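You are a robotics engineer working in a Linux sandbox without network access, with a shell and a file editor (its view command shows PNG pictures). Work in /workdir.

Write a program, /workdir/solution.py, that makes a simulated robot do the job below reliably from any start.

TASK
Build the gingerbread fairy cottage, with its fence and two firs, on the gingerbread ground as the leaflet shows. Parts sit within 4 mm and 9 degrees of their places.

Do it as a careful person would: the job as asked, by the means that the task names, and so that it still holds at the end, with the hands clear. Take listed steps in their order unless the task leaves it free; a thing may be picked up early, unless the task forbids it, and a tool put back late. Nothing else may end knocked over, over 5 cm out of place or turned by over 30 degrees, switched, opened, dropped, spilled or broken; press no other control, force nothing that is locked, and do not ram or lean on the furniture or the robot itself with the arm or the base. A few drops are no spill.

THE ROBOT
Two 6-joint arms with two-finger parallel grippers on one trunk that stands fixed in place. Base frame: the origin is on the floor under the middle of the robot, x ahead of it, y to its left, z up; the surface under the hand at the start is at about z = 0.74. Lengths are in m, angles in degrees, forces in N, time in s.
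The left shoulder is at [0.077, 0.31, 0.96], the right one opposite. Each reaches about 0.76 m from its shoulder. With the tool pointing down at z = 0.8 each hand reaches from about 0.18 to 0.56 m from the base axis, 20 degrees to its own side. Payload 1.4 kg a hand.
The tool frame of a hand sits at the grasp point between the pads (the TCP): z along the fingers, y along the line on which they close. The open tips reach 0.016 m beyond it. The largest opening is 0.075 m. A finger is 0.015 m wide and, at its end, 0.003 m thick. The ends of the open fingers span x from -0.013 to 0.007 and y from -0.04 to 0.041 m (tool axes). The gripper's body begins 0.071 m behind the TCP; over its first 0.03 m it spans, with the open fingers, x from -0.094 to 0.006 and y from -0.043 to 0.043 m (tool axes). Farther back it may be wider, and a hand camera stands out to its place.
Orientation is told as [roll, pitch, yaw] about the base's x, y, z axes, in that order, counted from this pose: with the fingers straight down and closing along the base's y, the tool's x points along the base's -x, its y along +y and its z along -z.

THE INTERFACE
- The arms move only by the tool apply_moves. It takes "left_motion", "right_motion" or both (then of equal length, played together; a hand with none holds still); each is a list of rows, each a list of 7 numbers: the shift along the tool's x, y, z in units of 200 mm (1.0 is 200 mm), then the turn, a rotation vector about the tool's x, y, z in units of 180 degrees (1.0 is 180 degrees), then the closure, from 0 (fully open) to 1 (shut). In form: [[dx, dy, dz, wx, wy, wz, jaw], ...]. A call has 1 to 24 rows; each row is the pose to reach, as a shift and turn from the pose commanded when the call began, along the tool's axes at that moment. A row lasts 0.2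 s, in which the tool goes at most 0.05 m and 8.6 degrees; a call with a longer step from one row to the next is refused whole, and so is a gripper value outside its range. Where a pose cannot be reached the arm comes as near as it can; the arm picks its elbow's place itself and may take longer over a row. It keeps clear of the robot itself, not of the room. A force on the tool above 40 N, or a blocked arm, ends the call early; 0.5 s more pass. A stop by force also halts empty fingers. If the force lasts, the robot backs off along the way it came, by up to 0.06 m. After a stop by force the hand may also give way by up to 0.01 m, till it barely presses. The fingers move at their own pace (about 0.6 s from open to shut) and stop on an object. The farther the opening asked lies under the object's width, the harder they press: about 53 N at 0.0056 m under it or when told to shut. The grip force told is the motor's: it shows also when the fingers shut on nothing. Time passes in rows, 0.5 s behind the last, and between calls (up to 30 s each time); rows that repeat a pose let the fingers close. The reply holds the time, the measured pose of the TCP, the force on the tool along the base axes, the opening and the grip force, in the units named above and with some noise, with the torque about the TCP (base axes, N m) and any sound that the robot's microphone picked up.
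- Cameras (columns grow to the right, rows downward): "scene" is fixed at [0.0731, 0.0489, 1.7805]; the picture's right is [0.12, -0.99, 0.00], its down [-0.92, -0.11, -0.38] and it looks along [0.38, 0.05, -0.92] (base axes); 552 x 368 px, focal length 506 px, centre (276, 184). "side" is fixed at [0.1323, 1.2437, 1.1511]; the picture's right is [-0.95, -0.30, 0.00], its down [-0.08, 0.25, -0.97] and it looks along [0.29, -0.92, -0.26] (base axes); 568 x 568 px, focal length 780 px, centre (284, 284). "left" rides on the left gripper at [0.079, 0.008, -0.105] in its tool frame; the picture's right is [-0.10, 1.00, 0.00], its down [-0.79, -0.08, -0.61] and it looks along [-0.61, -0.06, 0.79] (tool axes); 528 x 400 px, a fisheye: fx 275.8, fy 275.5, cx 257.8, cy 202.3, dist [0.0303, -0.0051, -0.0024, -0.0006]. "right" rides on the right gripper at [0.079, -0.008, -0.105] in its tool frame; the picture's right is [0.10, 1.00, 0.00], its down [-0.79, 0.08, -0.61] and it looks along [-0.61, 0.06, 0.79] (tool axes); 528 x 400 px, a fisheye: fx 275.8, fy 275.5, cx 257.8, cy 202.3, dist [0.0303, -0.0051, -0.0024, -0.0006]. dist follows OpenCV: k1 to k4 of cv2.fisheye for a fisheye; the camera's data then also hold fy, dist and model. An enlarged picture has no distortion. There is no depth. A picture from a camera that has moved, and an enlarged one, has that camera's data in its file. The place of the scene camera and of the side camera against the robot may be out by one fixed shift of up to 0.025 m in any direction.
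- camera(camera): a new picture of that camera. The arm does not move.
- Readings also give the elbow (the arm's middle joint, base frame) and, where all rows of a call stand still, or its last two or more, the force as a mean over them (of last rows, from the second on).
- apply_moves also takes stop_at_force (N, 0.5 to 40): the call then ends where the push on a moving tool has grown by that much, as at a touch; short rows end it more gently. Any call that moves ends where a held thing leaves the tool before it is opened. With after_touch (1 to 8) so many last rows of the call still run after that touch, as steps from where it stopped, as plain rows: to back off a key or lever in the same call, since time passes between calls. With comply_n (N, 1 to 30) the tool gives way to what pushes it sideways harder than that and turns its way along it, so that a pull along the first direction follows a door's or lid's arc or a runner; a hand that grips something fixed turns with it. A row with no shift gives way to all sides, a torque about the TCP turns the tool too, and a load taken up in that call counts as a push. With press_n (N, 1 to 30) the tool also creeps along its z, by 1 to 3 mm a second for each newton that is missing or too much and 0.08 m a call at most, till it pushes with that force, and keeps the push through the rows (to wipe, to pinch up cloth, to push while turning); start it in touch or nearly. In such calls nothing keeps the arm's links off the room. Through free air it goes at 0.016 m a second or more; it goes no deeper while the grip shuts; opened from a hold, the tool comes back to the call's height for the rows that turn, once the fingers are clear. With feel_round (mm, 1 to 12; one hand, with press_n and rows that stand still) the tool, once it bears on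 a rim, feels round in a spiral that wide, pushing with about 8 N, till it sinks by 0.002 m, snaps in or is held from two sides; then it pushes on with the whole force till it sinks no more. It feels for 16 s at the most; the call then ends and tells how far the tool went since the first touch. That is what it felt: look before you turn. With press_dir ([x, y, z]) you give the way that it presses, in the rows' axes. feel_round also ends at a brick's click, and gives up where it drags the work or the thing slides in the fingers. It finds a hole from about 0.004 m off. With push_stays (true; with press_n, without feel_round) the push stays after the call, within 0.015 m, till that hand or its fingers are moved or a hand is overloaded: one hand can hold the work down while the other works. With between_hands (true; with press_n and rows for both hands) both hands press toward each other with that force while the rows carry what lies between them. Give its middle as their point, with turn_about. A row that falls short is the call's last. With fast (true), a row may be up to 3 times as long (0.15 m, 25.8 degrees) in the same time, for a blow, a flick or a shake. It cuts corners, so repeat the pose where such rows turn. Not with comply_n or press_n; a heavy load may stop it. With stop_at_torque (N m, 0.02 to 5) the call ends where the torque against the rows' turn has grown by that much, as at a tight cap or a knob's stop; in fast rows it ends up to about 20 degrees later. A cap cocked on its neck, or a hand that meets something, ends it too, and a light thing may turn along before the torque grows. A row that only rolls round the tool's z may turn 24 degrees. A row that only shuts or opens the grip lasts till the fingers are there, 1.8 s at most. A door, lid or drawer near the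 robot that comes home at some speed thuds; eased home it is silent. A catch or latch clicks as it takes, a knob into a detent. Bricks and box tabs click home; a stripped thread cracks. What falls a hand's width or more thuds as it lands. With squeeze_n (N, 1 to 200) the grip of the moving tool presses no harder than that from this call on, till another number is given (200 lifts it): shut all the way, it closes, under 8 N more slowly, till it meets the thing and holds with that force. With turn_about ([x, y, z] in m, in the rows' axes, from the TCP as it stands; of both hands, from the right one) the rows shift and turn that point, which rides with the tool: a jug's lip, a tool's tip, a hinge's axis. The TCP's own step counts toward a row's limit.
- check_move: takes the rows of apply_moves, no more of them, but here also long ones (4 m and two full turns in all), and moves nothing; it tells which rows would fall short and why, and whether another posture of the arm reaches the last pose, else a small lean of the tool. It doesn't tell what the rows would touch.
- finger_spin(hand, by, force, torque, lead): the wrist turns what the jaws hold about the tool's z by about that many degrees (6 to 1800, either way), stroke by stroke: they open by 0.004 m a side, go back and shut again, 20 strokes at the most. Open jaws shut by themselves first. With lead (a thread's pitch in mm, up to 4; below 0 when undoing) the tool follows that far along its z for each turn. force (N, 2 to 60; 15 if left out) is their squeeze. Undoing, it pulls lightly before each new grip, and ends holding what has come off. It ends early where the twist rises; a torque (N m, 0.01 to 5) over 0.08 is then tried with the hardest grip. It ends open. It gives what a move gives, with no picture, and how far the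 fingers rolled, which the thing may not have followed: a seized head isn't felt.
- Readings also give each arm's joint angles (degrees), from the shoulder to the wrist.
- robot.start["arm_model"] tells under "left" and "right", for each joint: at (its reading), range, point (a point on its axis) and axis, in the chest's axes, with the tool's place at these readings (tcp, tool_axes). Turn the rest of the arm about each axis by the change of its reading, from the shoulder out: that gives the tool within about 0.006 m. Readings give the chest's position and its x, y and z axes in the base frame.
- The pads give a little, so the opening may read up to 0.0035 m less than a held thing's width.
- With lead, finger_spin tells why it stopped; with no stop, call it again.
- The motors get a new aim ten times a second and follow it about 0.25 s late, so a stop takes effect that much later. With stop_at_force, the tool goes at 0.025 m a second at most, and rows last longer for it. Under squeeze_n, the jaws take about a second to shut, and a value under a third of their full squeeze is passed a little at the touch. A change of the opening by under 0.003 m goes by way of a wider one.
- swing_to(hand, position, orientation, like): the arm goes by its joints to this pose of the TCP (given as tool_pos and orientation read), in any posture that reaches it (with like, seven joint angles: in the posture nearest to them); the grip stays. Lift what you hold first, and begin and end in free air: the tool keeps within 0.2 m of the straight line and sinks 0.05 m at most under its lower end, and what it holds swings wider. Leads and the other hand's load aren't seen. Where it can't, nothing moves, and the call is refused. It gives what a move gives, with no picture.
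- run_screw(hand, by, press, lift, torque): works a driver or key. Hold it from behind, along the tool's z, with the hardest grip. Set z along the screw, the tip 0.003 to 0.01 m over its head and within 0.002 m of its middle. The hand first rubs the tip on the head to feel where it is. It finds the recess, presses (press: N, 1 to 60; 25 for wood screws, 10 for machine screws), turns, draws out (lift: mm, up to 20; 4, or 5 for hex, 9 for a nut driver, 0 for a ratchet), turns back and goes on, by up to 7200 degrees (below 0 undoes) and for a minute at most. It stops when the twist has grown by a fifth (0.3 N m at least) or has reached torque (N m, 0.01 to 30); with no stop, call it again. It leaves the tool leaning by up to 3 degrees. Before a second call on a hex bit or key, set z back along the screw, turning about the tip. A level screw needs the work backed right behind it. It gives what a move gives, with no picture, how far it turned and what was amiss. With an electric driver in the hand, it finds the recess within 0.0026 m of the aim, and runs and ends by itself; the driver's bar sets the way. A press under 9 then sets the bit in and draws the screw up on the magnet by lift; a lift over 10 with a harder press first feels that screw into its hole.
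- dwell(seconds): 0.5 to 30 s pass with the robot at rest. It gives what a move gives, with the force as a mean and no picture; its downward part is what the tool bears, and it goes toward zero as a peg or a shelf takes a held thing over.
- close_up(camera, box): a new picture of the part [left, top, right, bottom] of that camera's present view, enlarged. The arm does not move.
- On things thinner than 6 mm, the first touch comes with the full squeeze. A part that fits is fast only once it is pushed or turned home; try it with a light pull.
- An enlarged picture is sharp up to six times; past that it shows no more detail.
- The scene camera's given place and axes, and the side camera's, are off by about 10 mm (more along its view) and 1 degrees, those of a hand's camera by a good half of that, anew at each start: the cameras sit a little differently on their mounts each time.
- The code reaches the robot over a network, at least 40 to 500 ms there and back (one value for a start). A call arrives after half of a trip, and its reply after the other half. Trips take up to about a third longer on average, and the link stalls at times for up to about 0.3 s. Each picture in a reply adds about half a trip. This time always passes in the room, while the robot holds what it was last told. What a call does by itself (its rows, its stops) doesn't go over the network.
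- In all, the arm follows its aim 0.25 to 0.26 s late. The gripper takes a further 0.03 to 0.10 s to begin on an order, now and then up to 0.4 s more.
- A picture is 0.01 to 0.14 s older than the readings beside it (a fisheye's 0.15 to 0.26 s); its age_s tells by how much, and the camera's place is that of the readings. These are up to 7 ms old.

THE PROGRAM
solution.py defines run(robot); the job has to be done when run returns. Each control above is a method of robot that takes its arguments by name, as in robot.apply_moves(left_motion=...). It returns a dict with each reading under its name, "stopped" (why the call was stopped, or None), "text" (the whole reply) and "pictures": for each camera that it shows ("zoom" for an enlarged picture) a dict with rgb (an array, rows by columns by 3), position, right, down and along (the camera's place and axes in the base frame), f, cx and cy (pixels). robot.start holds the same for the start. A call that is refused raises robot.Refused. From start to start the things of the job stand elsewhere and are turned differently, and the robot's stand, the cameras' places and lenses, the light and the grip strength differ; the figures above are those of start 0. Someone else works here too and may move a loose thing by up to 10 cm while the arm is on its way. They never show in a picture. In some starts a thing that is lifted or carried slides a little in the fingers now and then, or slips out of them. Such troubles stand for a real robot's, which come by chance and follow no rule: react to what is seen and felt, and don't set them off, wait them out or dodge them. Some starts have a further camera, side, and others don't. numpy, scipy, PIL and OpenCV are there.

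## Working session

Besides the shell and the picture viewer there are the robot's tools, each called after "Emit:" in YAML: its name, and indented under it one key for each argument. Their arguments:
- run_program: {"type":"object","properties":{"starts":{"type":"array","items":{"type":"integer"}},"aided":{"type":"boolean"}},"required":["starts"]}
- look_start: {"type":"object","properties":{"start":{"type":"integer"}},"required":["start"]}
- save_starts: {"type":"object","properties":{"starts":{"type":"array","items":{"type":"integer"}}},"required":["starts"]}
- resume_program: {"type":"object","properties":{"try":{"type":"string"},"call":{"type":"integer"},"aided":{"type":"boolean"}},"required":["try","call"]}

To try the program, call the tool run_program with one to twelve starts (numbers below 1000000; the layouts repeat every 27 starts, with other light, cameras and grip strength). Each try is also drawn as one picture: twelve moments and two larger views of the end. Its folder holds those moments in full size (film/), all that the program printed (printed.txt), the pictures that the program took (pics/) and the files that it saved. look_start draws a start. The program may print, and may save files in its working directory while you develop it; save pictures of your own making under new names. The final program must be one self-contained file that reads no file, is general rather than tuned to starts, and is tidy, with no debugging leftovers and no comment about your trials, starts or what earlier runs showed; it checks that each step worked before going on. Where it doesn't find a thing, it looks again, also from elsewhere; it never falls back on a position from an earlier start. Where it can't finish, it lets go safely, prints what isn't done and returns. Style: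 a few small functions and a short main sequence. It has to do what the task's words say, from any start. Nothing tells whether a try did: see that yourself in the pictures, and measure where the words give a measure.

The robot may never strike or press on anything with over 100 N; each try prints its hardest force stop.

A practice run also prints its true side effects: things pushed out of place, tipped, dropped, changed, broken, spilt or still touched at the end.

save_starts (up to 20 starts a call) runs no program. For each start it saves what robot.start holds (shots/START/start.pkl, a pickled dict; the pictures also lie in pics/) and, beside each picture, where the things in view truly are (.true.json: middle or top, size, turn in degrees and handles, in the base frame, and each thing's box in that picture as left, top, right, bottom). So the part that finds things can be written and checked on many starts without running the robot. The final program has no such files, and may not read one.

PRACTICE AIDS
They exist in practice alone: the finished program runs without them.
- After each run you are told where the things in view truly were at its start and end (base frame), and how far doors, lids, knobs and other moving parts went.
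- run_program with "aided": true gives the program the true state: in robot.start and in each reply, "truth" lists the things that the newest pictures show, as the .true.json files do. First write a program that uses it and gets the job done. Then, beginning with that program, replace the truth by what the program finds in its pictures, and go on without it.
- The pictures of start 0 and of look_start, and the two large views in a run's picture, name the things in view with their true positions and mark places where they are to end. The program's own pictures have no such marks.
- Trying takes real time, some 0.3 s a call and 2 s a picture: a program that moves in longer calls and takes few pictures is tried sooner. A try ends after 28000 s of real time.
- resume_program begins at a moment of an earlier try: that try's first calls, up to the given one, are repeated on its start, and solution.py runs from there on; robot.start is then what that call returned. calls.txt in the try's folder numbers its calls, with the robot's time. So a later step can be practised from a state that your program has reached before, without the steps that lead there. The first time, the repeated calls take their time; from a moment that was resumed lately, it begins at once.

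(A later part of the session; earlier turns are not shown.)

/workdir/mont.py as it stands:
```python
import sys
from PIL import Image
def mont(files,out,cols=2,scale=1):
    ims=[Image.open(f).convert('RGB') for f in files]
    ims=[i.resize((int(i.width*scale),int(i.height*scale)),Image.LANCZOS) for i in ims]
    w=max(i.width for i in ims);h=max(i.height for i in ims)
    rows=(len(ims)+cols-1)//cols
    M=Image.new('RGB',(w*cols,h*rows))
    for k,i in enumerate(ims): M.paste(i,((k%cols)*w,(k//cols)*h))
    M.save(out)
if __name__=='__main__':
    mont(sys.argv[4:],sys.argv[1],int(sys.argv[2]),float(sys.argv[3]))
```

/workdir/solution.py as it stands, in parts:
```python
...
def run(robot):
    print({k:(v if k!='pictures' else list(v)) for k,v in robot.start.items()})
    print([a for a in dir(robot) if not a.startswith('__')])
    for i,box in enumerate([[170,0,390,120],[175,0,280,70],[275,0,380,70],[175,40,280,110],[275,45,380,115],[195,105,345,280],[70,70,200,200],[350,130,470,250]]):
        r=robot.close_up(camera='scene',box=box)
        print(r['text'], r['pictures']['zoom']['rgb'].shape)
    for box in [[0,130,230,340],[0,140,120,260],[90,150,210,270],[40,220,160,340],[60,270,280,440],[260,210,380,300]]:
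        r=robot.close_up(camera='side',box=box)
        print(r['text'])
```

View /workdir/v/a.png

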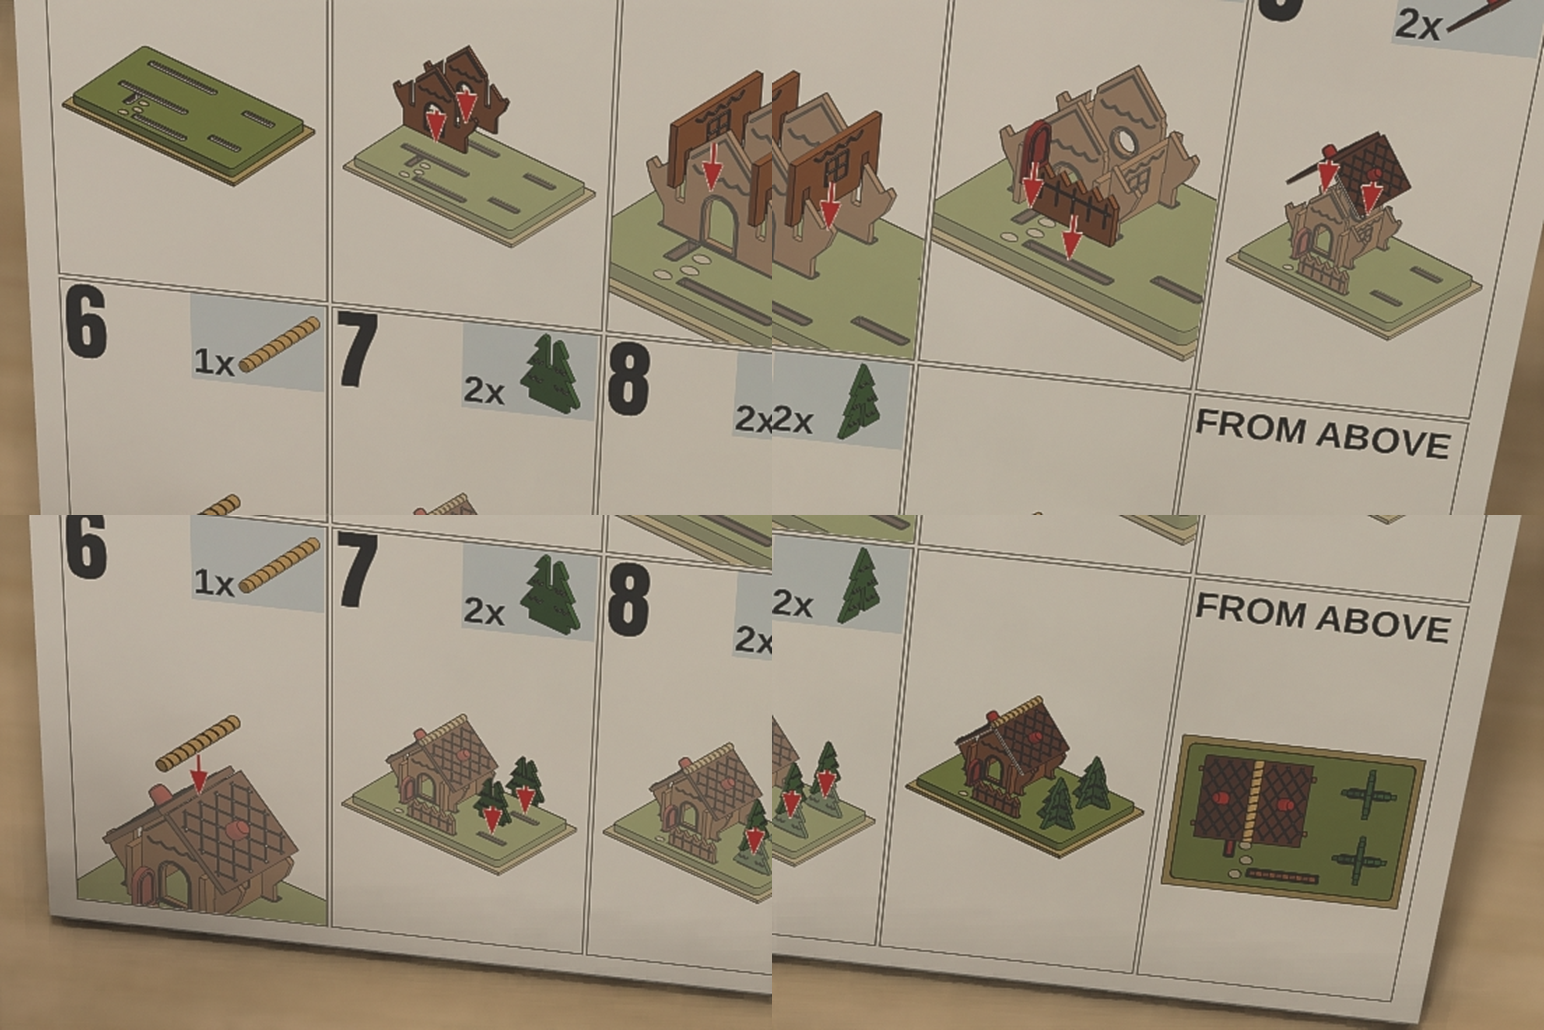

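View /workdir/v/b.png

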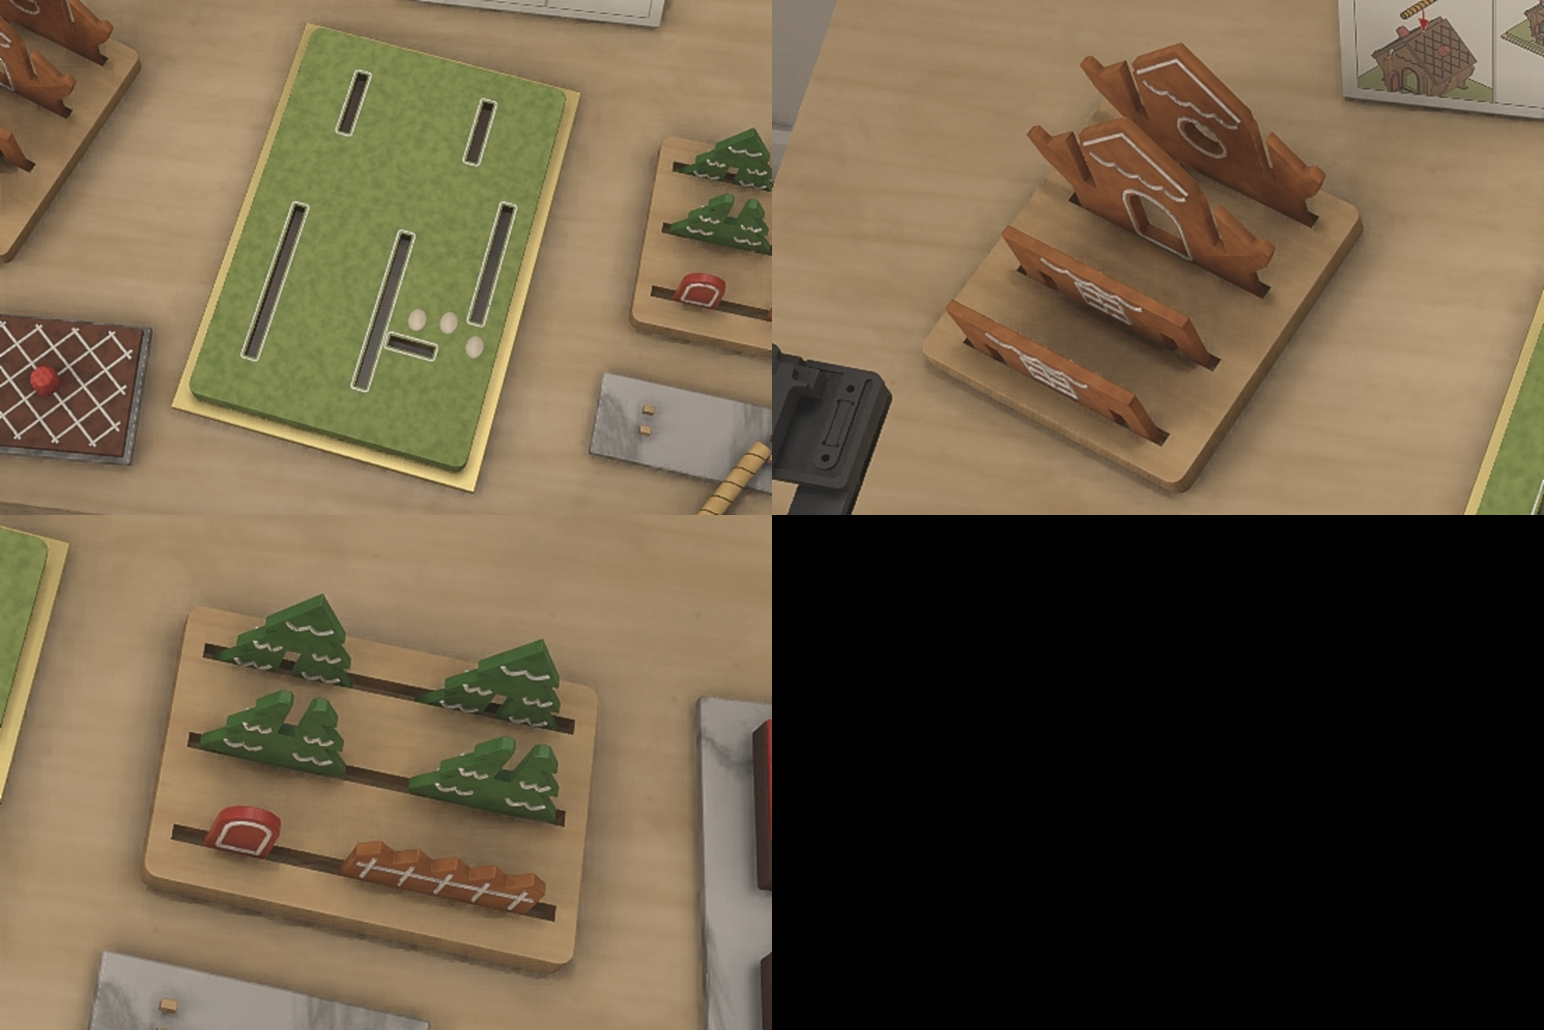

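View /workdir/v/c.png

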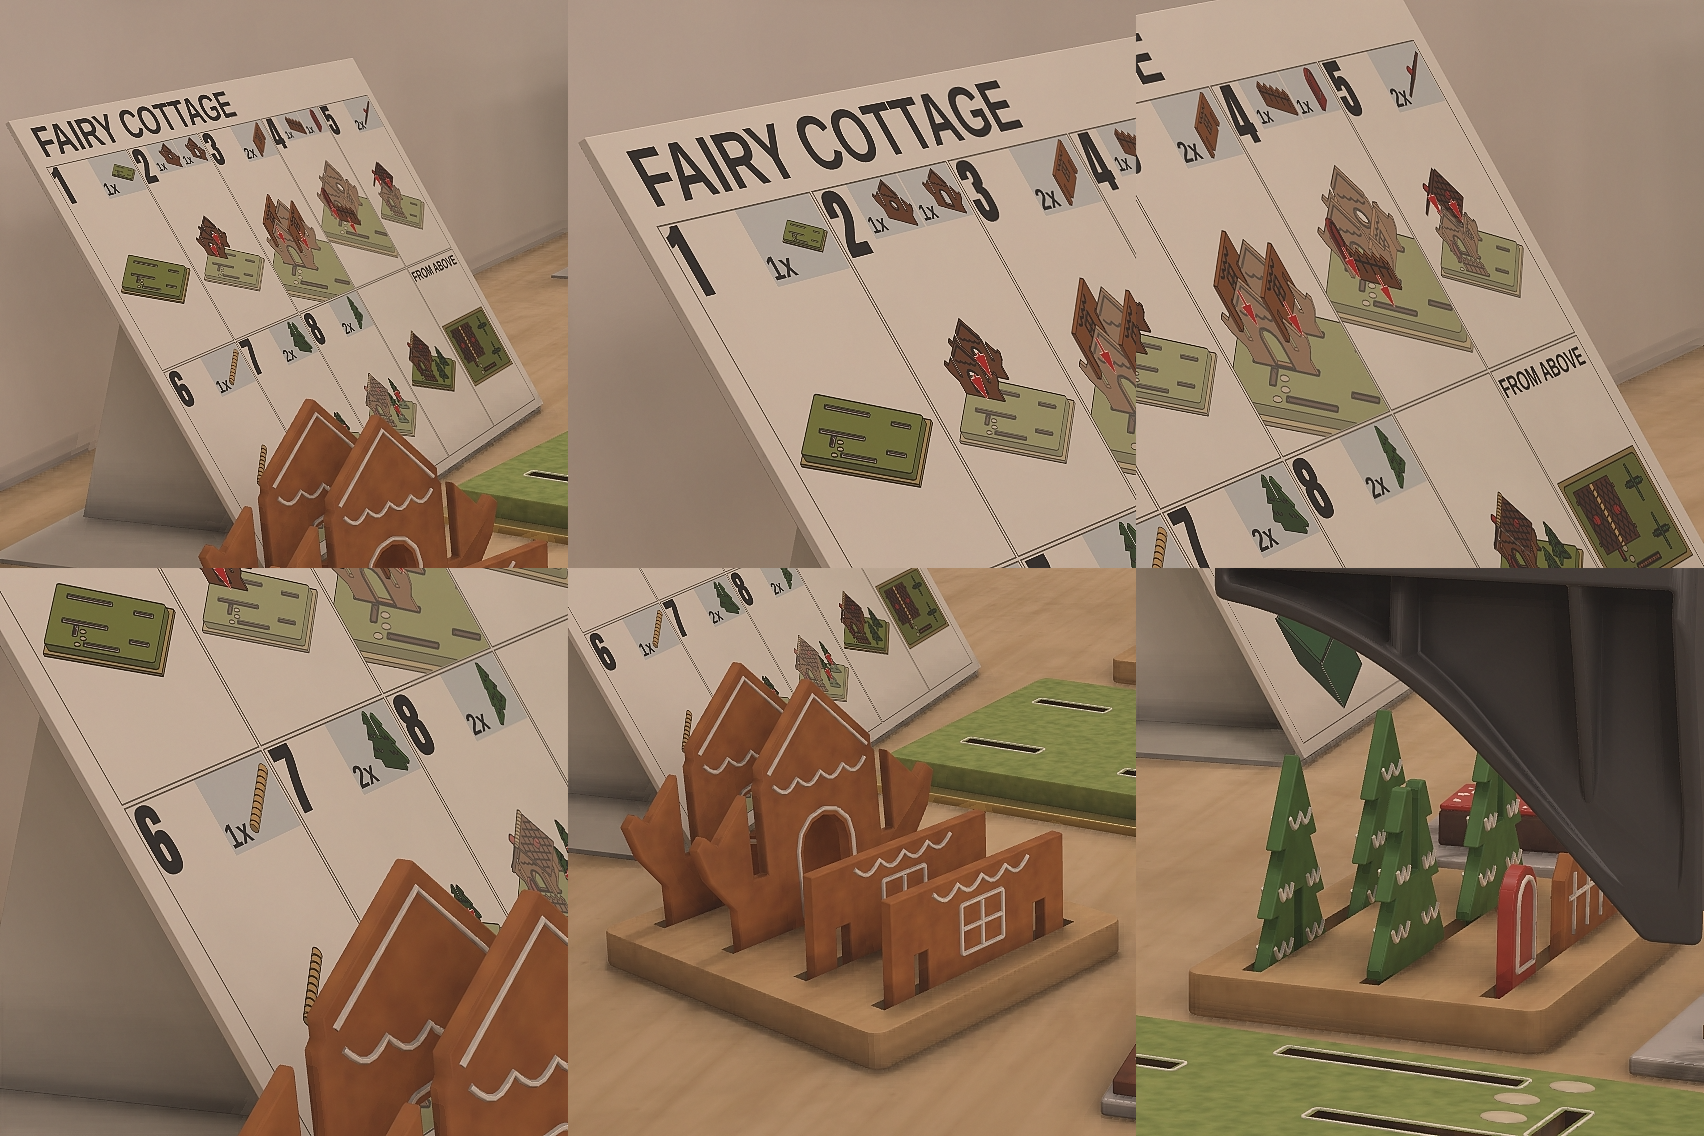

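```bash
cd /workdir; python3 mont.py v/a.png 3 1 shots/{1,2,3,4,5,6,7,8,9,10,11,12}/pics/000_scene.png; cat > ls_truth.py <<'E'
import json,sys,pickle
for s in sys.argv[1:]:
    t=json.load(open(f'shots/{s}/pics/000_scene.true.json'))['things']
    st=pickle.load(open(f'shots/{s}/start.pkl','rb'))
    print('START',s, st['chest position'], st['left_tool_pos'], st['right_tool_pos'], list(st['pictures']), st['pictures']['scene']['position'], st['pictures']['scene']['rgb'].shape,st['pictures']['scene']['f'])
    print('  '+' | '.join(f"{x['name'].replace('cottage ','').replace(' half','').replace('gingerbread ','')} {x['centre'][0]:.3f},{x['centre'][1]:.3f},{x['centre'][2]:.3f} {x['yaw']:.0f}/{x['tilt']}" for x in t))
E
python3 ls_truth.py 1 2 3 4 5 6 7 8 9 10 11 12 13
```

```text
START 1 [0.0002, -0.0, 0.96] [0.271, 0.4493, 0.9595] [0.2511, -0.4751, 0.9794] ['scene', 'right', 'left', 'side'] [0.557  0.1998 1.9054] (368, 552, 3) 363.8
  ground 0.528,0.126,0.751 -88/0 | doorway gable 0.576,0.446,0.811 -83/4 | window gable 0.625,0.452,0.811 -83/4 | door 0.454,-0.169,0.775 -69/0 | fence 0.488,-0.260,0.771 -69/0 | wall 0.472,0.433,0.776 -83/0 | forked fir 0.504,-0.161,0.788 -69/0 | pointed fir 0.551,-0.143,0.792 -69/0 | wall 0.521,0.439,0.776 -83/0 | forked fir 0.540,-0.258,0.788 -69/0 | pointed fir 0.587,-0.241,0.792 -69/0 | roof 0.322,0.551,0.760 102/0 | roof 0.331,0.152,0.752 -6/0 | wafer ridge roll 0.366,-0.278,0.754 -25/11 | marble roof board 0.348,0.456,0.744 -86/0 | moss brownie 0.388,-0.430,0.758 -90/0
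START 2 [0.0, 0.0001, 0.9598] [0.3359, 0.208, 0.9616] [0.2769, -0.4448, 0.9594] ['scene', 'right', 'left', 'side'] [ 0.4492 -0.047   1.9196] (368, 552, 3) 345.7Traceback (most recent call last):
  File "/workdir/ls_truth.py", line 6, in <module>
    print('  '+' | '.join(f"{x['name'].replace('cottage ','').replace(' half','').replace('gingerbread ','')} {x['centre'][0]:.3f},{x['centre'][1]:.3f},{x['centre'][2]:.3f} {x['yaw']:.0f}/{x['tilt']}" for x in t))
               ~~~~~~~~~~^^^^^^^^^^^^^^^^^^^^^^^^^^^^^^^^^^^^^^^^^^^^^^^^^^^^^^^^^^^^^^^^^^^^^^^^^^^^^^^^^^^^^^^^^^^^^^^^^^^^^^^^^^^^^^^^^^^^^^^^^^^^^^^^^^^^^^^^^^^^^^^^^^^^^^^^^^^^^^^^^^^^^^^^^^^^^^^^^^^^^^^^^^^
  File "/workdir/ls_truth.py", line 6, in <genexpr>
    print('  '+' | '.join(f"{x['name'].replace('cottage ','').replace(' half','').replace('gingerbread ','')} {x['centre'][0]:.3f},{x['centre'][1]:.3f},{x['centre'][2]:.3f} {x['yaw']:.0f}/{x['tilt']}" for x in t))
                                                                                                                                                                              ~^^^^^^^
KeyError: 'yaw'
```

View /workdir/v/a.png

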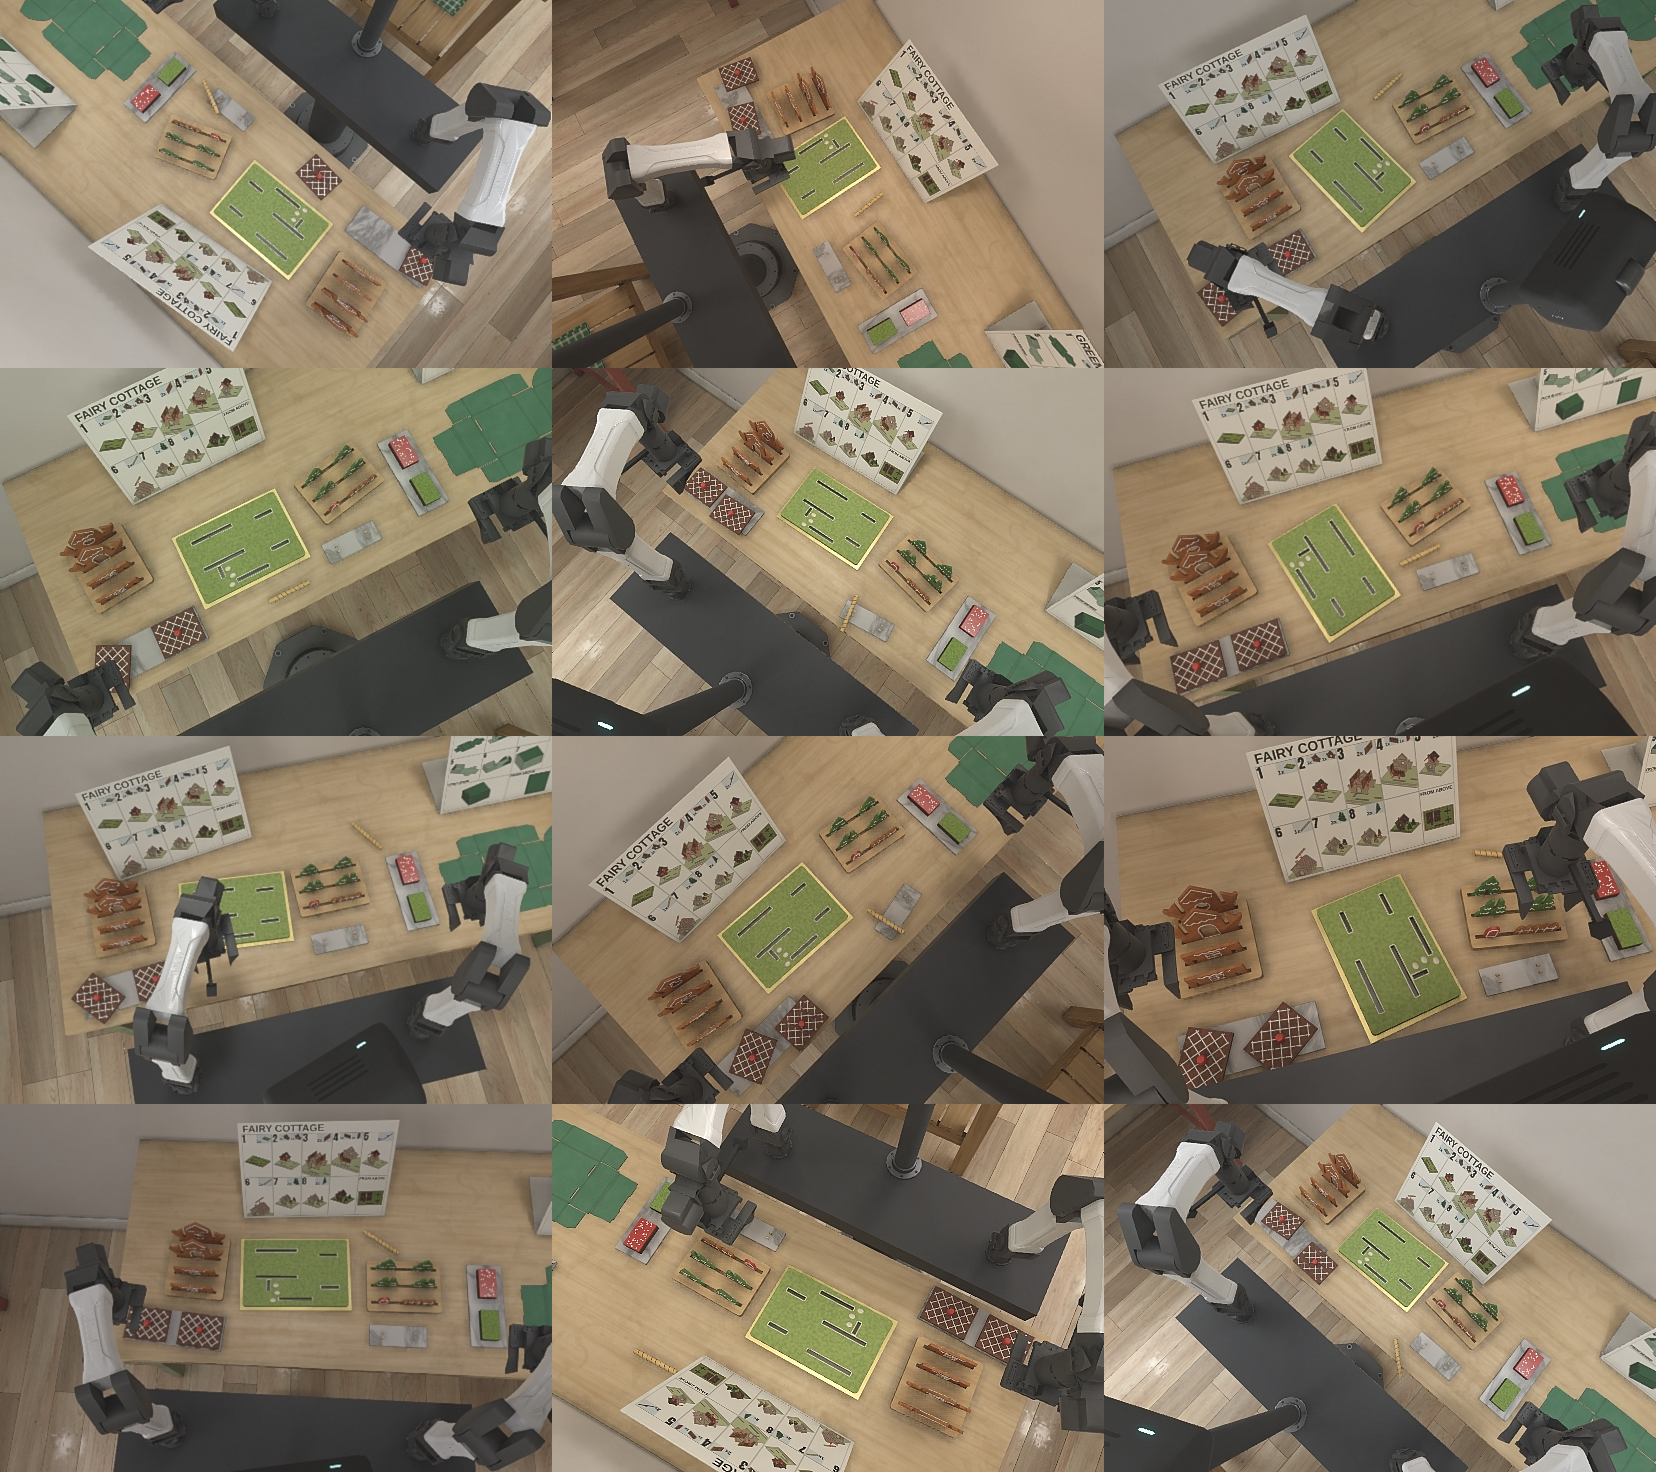

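```bash
cd /workdir; sed -i "s/{x\['yaw'\]:.0f}\/{x\['tilt'\]}/{x.get('yaw')}\/{x.get('tilt')}/" ls_truth.py; python3 ls_truth.py 2 3 4 5 6 7 8 9 10 11 12 13 | sed 's/| moss.*//; s/wafer ridge //; s/marble roof //'; python3 -c "
import json
for x in json.load(open('shots/2/pics/000_scene.true.json'))['things']:
    if 'yaw' not in x: print(x)"
```

```text
START 2 [0.0, 0.0001, 0.9598] [0.3359, 0.208, 0.9616] [0.2769, -0.4448, 0.9594] ['scene', 'right', 'left', 'side'] [ 0.4492 -0.047   1.9196] (368, 552, 3) 345.7
  ground 0.537,0.172,0.751 -176.0/0 | doorway gable 0.605,0.404,0.811 -95.0/4 | window gable 0.655,0.400,0.811 -95.0/4 | door 0.486,-0.133,0.775 -82.0/0 | fence 0.500,-0.229,0.771 -82.0/0 | wall 0.501,0.412,0.776 -95.0/0 | forked fir 0.537,-0.135,0.788 -82.0/0 | pointed fir 0.586,-0.128,0.792 -82.0/0 | wall 0.551,0.408,0.776 -95.0/0 | forked fir 0.552,-0.238,0.788 -82.0/0 | pointed fir 0.602,-0.231,0.792 -82.0/0 | roof 0.437,0.607,0.760 -98.0/0 | roof 0.376,0.447,0.760 -15.0/0 | roll 0.604,-0.014,0.746 -81.0/0 
START 3 [0.0, -0.0001, 0.9599] [0.2506, 0.4755, 0.9913] [0.2707, -0.4492, 0.9589] ['scene', 'right', 'left', 'side'] [0.069  0.2785 2.2086] (368, 552, 3) 505.5
  ground 0.470,0.125,0.751 11.0/0 | doorway gable 0.568,0.396,0.811 -90.0/4 | window gable 0.618,0.396,0.811 -90.0/4 | door 0.451,-0.117,0.775 -94.0/0 | fence 0.445,-0.213,0.771 -94.0/0 | wall 0.463,0.396,0.776 -90.0/0 | forked fir 0.501,-0.130,0.788 -94.0/0 | pointed fir 0.550,-0.134,0.792 -94.0/0 | wall 0.513,0.396,0.776 -90.0/0 | forked fir 0.493,-0.234,0.788 -94.0/0 | pointed fir 0.543,-0.237,0.792 -94.0/0 | roof 0.341,0.620,0.760 -82.0/0 | roof 0.350,0.408,0.760 -1.0/0 | roll 0.635,-0.107,0.746 12.0/0 
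START 4 [0.0, 0.0, 0.9599] [0.2808, 0.4367, 0.9588] [0.2403, -0.4895, 0.9602] ['scene', 'right', 'left', 'side'] [0.2963 0.0636 1.8939] (368, 552, 3) 425.3
  ground 0.522,0.049,0.751 -90.0/0 | doorway gable 0.659,0.393,0.811 -84.0/4 | window gable 0.709,0.398,0.811 -84.0/4 | door 0.503,-0.226,0.775 -79.0/0 | fence 0.521,-0.321,0.771 -79.0/0 | wall 0.555,0.383,0.776 -84.0/0 | forked fir 0.554,-0.226,0.788 -79.0/0 | pointed fir 0.603,-0.217,0.792 -79.0/0 | wall 0.605,0.388,0.776 -84.0/0 | forked fir 0.573,-0.329,0.788 -79.0/0 | pointed fir 0.623,-0.319,0.792 -79.0/0 | roof 0.382,0.487,0.760 64.0/0 | roof 0.388,0.295,0.760 0.0/0 | roll 0.354,-0.015,0.746 0.0/0 | board 0.388,0.370,0.744 -90.0/0 
START 5 [0.0, -0.0001, 0.96] [0.2602, 0.4612, 0.9916] [0.2618, -0.4628, 0.9592] ['scene', 'right', 'left', 'side'] [ 0.1897 -0.1311  1.8293] (368, 552, 3) 349.0
  ground 0.526,0.104,0.751 -87.0/0 | doorway gable 0.549,0.445,0.811 -92.0/4 | window gable 0.599,0.443,0.811 -92.0/4 | door 0.496,-0.146,0.775 -100.0/0 | fence 0.480,-0.241,0.771 -100.0/0 | wall 0.444,0.450,0.776 -92.0/0 | forked fir 0.544,-0.164,0.788 -100.0/0 | pointed fir 0.593,-0.172,0.792 -100.0/0 | wall 0.494,0.448,0.776 -92.0/0 | forked fir 0.526,-0.266,0.788 -100.0/0 | pointed fir 0.576,-0.275,0.792 -100.0/0 | roof 0.344,0.510,0.760 1.0/0 | roof 0.326,0.374,0.760 -175.0/0 | roll 0.302,-0.120,0.754 103.0/11 
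START 6 [-0.0, -0.0001, 0.96] [0.2772, 0.4377, 0.9619] [0.2403, -0.4808, 1.0164] ['scene', 'right', 'left', 'side'] [0.0671 0.0541 1.8041] (368, 552, 3) 416.7
  ground 0.402,0.057,0.751 -165.0/0 | doorway gable 0.501,0.368,0.811 -77.0/4 | window gable 0.550,0.380,0.811 -77.0/4 | door 0.429,-0.195,0.775 -74.0/0 | fence 0.456,-0.288,0.771 -74.0/0 | wall 0.400,0.344,0.776 -77.0/0 | forked fir 0.479,-0.190,0.788 -74.0/0 | pointed fir 0.527,-0.176,0.792 -74.0/0 | wall 0.448,0.356,0.776 -77.0/0 | forked fir 0.509,-0.290,0.788 -74.0/0 | pointed fir 0.557,-0.276,0.792 -74.0/0 | roof 0.266,0.437,0.760 2.0/0 | roof 0.270,0.287,0.760 2.0/0 | roll 0.364,-0.176,0.747 -172.0/127 | board 0.268,0.362,0.744 -88.0/0 
START 7 [0.0, -0.0, 0.9601] [0.293, 0.162, 0.9962] [0.265, -0.461, 0.9594] ['scene', 'right', 'left', 'side'] [0.0431 0.1055 2.1779] (368, 552, 3) 505.5
  ground 0.495,0.099,0.751 -95.0/0 | doorway gable 0.568,0.428,0.811 -88.0/4 | window gable 0.617,0.429,0.811 -88.0/4 | door 0.458,-0.128,0.775 -90.0/0 | fence 0.458,-0.225,0.771 -90.0/0 | wall 0.463,0.424,0.776 -88.0/0 | forked fir 0.508,-0.138,0.788 -90.0/0 | pointed fir 0.558,-0.138,0.792 -90.0/0 | wall 0.513,0.426,0.776 -88.0/0 | forked fir 0.508,-0.242,0.788 -90.0/0 | pointed fir 0.558,-0.242,0.792 -90.0/0 | roof 0.328,0.520,0.760 133.0/0 | roof 0.344,0.354,0.760 4.0/0 | roll 0.648,-0.346,0.746 123.0/0 
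START 8 [-0.0002, 0.0001, 0.9601] [0.2828, 0.428, 0.9578] [0.2349, -0.4958, 0.9596] ['scene', 'right', 'left', 'side'] [0.2931 0.0813 1.8379] (368, 552, 3) 387.4
  ground 0.476,0.065,0.751 -93.0/0 | doorway gable 0.515,0.381,0.811 -100.0/4 | window gable 0.564,0.373,0.811 -100.0/4 | door 0.476,-0.213,0.775 -100.0/0 | fence 0.460,-0.308,0.771 -100.0/0 | wall 0.412,0.399,0.776 -100.0/0 | forked fir 0.524,-0.231,0.788 -100.0/0 | pointed fir 0.573,-0.239,0.792 -100.0/0 | wall 0.461,0.391,0.776 -100.0/0 | forked fir 0.506,-0.333,0.788 -100.0/0 | pointed fir 0.555,-0.342,0.792 -100.0/0 | roof 0.284,0.369,0.760 -155.0/0 | roof 0.255,0.217,0.760 -176.0/0 | roll 0.289,-0.143,0.761 -78.0/19 
START 9 [-0.0001, -0.0, 0.9602] [0.3034, 0.3909, 0.9597] [0.2863, -0.2711, 1.0049] ['scene', 'right', 'left', 'side'] [0.0236 0.0948 1.7472] (368, 552, 3) 505.5
  ground 0.359,-0.022,0.751 11.0/0 | doorway gable 0.487,0.331,0.811 -87.0/4 | window gable 0.536,0.333,0.811 -87.0/4 | door 0.340,-0.245,0.775 -98.0/0 | fence 0.327,-0.342,0.771 -98.0/0 | wall 0.382,0.326,0.776 -87.0/0 | forked fir 0.389,-0.262,0.788 -98.0/0 | pointed fir 0.438,-0.269,0.792 -98.0/0 | wall 0.432,0.328,0.776 -87.0/0 | forked fir 0.375,-0.365,0.788 -98.0/0 | pointed fir 0.424,-0.372,0.792 -98.0/0 | roof 0.227,0.378,0.760 -111.0/0 | roof 0.232,0.226,0.760 39.0/0 | roll 0.529,-0.337,0.746 -19.0/0 | board 0.241,0.284,0.744 -89.0/0 | marble wafer board 0.248,-0.280,0.748 -90.0/0
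START 10 [-0.0, 0.0002, 0.96] [0.288, 0.4224, 0.9916] [0.2272, -0.4954, 1.0006] ['scene', 'right', 'left', 'side'] [0.0761 0.0163 2.1783] (368, 552, 3) 505.5
  ground 0.518,0.013,0.751 -88.0/0 | doorway gable 0.555,0.296,0.811 -93.0/4 | window gable 0.605,0.293,0.811 -93.0/4 | door 0.440,-0.235,0.775 -89.0/0 | fence 0.441,-0.332,0.771 -89.0/0 | wall 0.451,0.301,0.776 -93.0/0 | forked fir 0.490,-0.244,0.788 -89.0/0 | pointed fir 0.540,-0.243,0.792 -89.0/0 | wall 0.501,0.298,0.776 -93.0/0 | forked fir 0.491,-0.348,0.788 -89.0/0 | pointed fir 0.541,-0.347,0.792 -89.0/0 | roof 0.350,0.423,0.760 -5.0/0 | roof 0.337,0.273,0.760 -5.0/0 | roll 0.627,-0.235,0.746 -33.0/0 | board 0.344,0.348,0.744 -95.0/0 
START 11 [0.0001, 0.0, 0.9601] [0.2967, 0.4105, 0.9986] [0.2915, -0.2657, 0.9606] ['scene', 'right', 'left', 'side'] [0.5759 0.1054 1.8469] (368, 552, 3) 439.7
  ground 0.402,0.006,0.751 -91.0/0 | doorway gable 0.424,0.318,0.811 -87.0/4 | window gable 0.474,0.321,0.811 -87.0/4 | door 0.346,-0.229,0.775 -91.0/0 | fence 0.344,-0.326,0.771 -91.0/0 | wall 0.320,0.312,0.776 -87.0/0 | forked fir 0.396,-0.240,0.788 -91.0/0 | pointed fir 0.446,-0.241,0.792 -91.0/0 | wall 0.370,0.315,0.776 -87.0/0 | forked fir 0.394,-0.344,0.788 -91.0/0 | pointed fir 0.444,-0.345,0.792 -91.0/0 | roof 0.219,0.420,0.760 -1.0/0 | roof 0.216,0.270,0.760 -1.0/0 | roll 0.665,-0.317,0.746 -179.0/0 | marble wafer board 0.248,-0.280,0.748 -90.0/0 | fir drying rack 0.395,-0.292,0.749 -91.0/0
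START 12 [-0.0003, 0.0, 0.9601] [0.2608, 0.4635, 0.9595] [0.2633, -0.4625, 0.958] ['scene', 'right', 'left', 'side'] [ 0.1854 -0.1014  1.8165] (368, 552, 3) 332.1
  ground 0.498,0.110,0.751 -90.0/0 | doorway gable 0.571,0.429,0.811 -93.0/4 | window gable 0.621,0.426,0.811 -93.0/4 | door 0.473,-0.116,0.775 -97.0/0 | fence 0.461,-0.213,0.771 -97.0/0 | wall 0.467,0.435,0.776 -93.0/0 | forked fir 0.521,-0.132,0.788 -97.0/0 | pointed fir 0.571,-0.138,0.792 -97.0/0 | wall 0.517,0.432,0.776 -93.0/0 | forked fir 0.509,-0.236,0.788 -97.0/0 | pointed fir 0.558,-0.242,0.792 -97.0/0 | roof 0.354,0.476,0.760 -175.0/0 | roof 0.317,0.284,0.760 179.0/7 | roll 0.260,-0.122,0.747 138.0/115 | board 0.335,0.431,0.744 -93.0/0 
START 13 [0.0, 0.0001, 0.96] [0.2665, 0.4577, 0.9587] [0.2559, -0.4663, 1.0132] ['scene', 'right', 'left', 'side'] [0.1747 0.0441 1.8574] (368, 552, 3) 421.6
  ground 0.514,0.094,0.751 -90.0/0 | doorway gable 0.567,0.422,0.811 -87.0/4 | window gable 0.617,0.425,0.811 -87.0/4 | door 0.452,-0.169,0.775 -78.0/0 | fence 0.472,-0.264,0.771 -78.0/0 | wall 0.463,0.417,0.776 -87.0/0 | forked fir 0.503,-0.168,0.788 -78.0/0 | pointed fir 0.552,-0.158,0.792 -78.0/0 | wall 0.513,0.419,0.776 -87.0/0 | forked fir 0.524,-0.270,0.788 -78.0/0 | pointed fir 0.573,-0.260,0.792 -78.0/0 | roof 0.338,0.515,0.760 1.0/0 | roof 0.346,0.344,0.760 6.0/0 | roll 0.306,0.001,0.746 -151.0/0 | board 0.339,0.419,0.744 -84.0/0 
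{'name': 'green brownie box right front ear', 'centre': [0.395, -0.591, 0.741], 'handles': [[0.399, -0.568, 0.741]], 'moves': 'turns', 'axis': [1.0, 0.0, 0.0], 'pivot': [0.394, -0.62, 0.741], 'now': -0.0, 'shut_open': [90.0, 0.0]}
```

Emit:
look_start:
  start: 10

```text
t: 0.0
left_tool_pos: [0.288, 0.4224, 0.9916]
left_orientation: [0.7, 0.0, 0.0]
left_contact_force: [-0.3, 0.0, 0.2]
left_moment: [0.0, -0.02, 0.02]
left_width: 0.0749
left_finger_force: 0.1
left_joint angles: [-23.9, 5.4, 0.0, 96.3, 78.0, 90.7, -23.9]
left_elbow: [0.1036, 0.3172, 1.2229]
right_tool_pos: [0.2272, -0.4954, 1.0006]
right_orientation: [-0.5, 0.0, -0.3]
right_contact_force: [0.9, 0.0, 0.7]
right_moment: [-0.01, 0.02, 0.01]
right_width: 0.0749
right_finger_force: 0.0
right_joint angles: [-42.6, 3.3, 0.0, 96.6, 79.8, 90.3, -42.3]
right_elbow: [0.0842, -0.3245, 1.2232]
chest position: [-0.0, 0.0002, 0.96]
chest axes: [[1.0, -0.0004, 0.0], [0.0004, 1.0, 0.0], [0.0, 0.0, 1.0]]
pictures: runs/003_start10/pics/000_scene.png, runs/003_start10/pics/000_right.png, runs/003_start10/pics/000_left.png, runs/003_start10/pics/000_side.png
```

View /workdir/runs/003_start10/pics/000_scene.png

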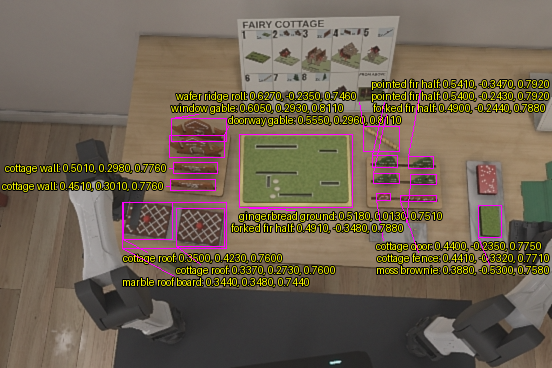

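```bash
cd /workdir; python3 - <<'E'
import json,glob
seen={}
for f in glob.glob('shots/*/pics/*.true.json'):
    for x in json.load(open(f))['things']:
        if x['name'] not in seen and 'brownie box' not in x['name']:
            seen[x['name']]=1; print({k:v for k,v in x.items() if k!='box'})
import pickle
for s in range(14):
    st=pickle.load(open(f'shots/{s}/start.pkl','rb'))
    print(s,{k:(v['rgb'].shape[:2],v['f'],v.get('dist')) for k,v in st['pictures'].items() if k in('left','side')})
E
python3 mont.py v/a.png 3 1 shots/{1,2,3,4,5,6,7,8,9}/pics/000_left.png
```

```text
{'name': 'gingerbread ground', 'centre': [0.47, 0.125, 0.751], 'size': [0.32, 0.22, 0.022], 'yaw': 11.0, 'tilt': 0, 'foot_top_z': [0.74, 0.762]}
{'name': 'doorway gable', 'centre': [0.568, 0.396, 0.811], 'size': [0.156, 0.007, 0.13], 'yaw': -90.0, 'tilt': 4, 'foot_top_z': [0.746, 0.876]}
{'name': 'window gable', 'centre': [0.618, 0.396, 0.811], 'size': [0.156, 0.007, 0.13], 'yaw': -90.0, 'tilt': 4, 'foot_top_z': [0.746, 0.876]}
{'name': 'cottage door', 'centre': [0.451, -0.117, 0.775], 'size': [0.03, 0.007, 0.058], 'yaw': -94.0, 'tilt': 0, 'foot_top_z': [0.746, 0.804]}
{'name': 'cottage fence', 'centre': [0.445, -0.213, 0.771], 'size': [0.09, 0.007, 0.05], 'yaw': -94.0, 'tilt': 0, 'foot_top_z': [0.746, 0.796]}
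{'name': 'cottage wall', 'centre': [0.463, 0.396, 0.776], 'size': [0.116, 0.007, 0.06], 'yaw': -90.0, 'tilt': 0, 'foot_top_z': [0.746, 0.806]}
{'name': 'forked fir half', 'centre': [0.501, -0.13, 0.788], 'size': [0.072, 0.007, 0.084], 'yaw': -94.0, 'tilt': 0, 'foot_top_z': [0.746, 0.83]}
{'name': 'pointed fir half', 'centre': [0.55, -0.134, 0.792], 'size': [0.072, 0.007, 0.092], 'yaw': -94.0, 'tilt': 0, 'foot_top_z': [0.746, 0.838]}
{'name': 'cottage roof', 'centre': [0.341, 0.62, 0.76], 'size': [0.092, 0.12, 0.025], 'yaw': -82.0, 'tilt': 0, 'foot_top_z': [0.748, 0.773]}
{'name': 'wafer ridge roll', 'centre': [0.635, -0.107, 0.746], 'size': [0.013, 0.12, 0.013], 'yaw': 12.0, 'tilt': 0, 'foot_top_z': [0.74, 0.753]}
{'name': 'moss brownie', 'centre': [0.388, -0.38, 0.758], 'size': [0.05, 0.085, 0.02], 'yaw': -90.0, 'tilt': 0, 'foot_top_z': [0.748, 0.768]}
{'name': 'marble roof board', 'centre': [0.352, 0.483, 0.744], 'size': [0.28, 0.1, 0.008], 'yaw': -91.0, 'tilt': 0, 'foot_top_z': [0.74, 0.748]}
{'name': 'marble wafer board', 'centre': [0.248, -0.28, 0.748], 'size': [0.16, 0.06, 0.016], 'yaw': -90.0, 'tilt': 0, 'foot_top_z': [0.74, 0.756]}
{'name': 'fir drying rack', 'centre': [0.395, -0.292, 0.749], 'size': [0.21, 0.15, 0.018], 'yaw': -91.0, 'tilt': 0, 'foot_top_z': [0.74, 0.758]}
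{'name': 'marble brownie board', 'centre': [0.448, -0.43, 0.744], 'size': [0.1, 0.24, 0.008], 'yaw': -90.0, 'tilt': 0, 'foot_top_z': [0.74, 0.748]}
0 {'left': ((400, 528), 275.8, array([ 0.0303, -0.0051, -0.0024, -0.0006])), 'side': ((568, 568), 780.3, None)}
1 {'left': ((400, 528), 275.8, array([ 0.0303, -0.0051, -0.0024, -0.0006])), 'side': ((568, 568), 780.3, None)}
2 {'left': ((400, 528), 275.8, array([ 0.0303, -0.0051, -0.0024, -0.0006])), 'side': ((568, 568), 780.3, None)}
3 {'left': ((400, 528), 275.8, array([ 0.0303, -0.0051, -0.0024, -0.0006])), 'side': ((568, 568), 687.1, None)}
4 {'left': ((400, 528), 275.8, array([ 0.0303, -0.0051, -0.0024, -0.0006])), 'side': ((568, 568), 780.3, None)}
5 {'left': ((400, 528), 275.8, array([ 0.0303, -0.0051, -0.0024, -0.0006])), 'side': ((568, 568), 676.1, None)}
6 {'left': ((400, 528), 275.8, array([ 0.0303, -0.0051, -0.0024, -0.0006])), 'side': ((568, 568), 635.0, None)}
7 {'left': ((400, 528), 275.8, array([ 0.0303, -0.0051, -0.0024, -0.0006])), 'side': ((568, 568), 780.3, None)}
8 {'left': ((400, 528), 275.8, array([ 0.0303, -0.0051, -0.0024, -0.0006])), 'side': ((568, 568), 780.3, None)}
9 {'left': ((400, 528), 275.8, array([ 0.0303, -0.0051, -0.0024, -0.0006])), 'side': ((568, 568), 673.8, None)}
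10 {'left': ((400, 528), 275.8, array([ 0.0303, -0.0051, -0.0024, -0.0006])), 'side': ((568, 568), 780.3, None)}
11 {'left': ((400, 528), 275.8, array([ 0.0303, -0.0051, -0.0024, -0.0006])), 'side': ((568, 568), 780.3, None)}
12 {'left': ((400, 528), 275.8, array([ 0.0303, -0.0051, -0.0024, -0.0006])), 'side': ((568, 568), 780.3, None)}
13 {'left': ((400, 528), 275.8, array([ 0.0303, -0.0051, -0.0024, -0.0006])), 'side': ((568, 568), 780.3, None)}
```

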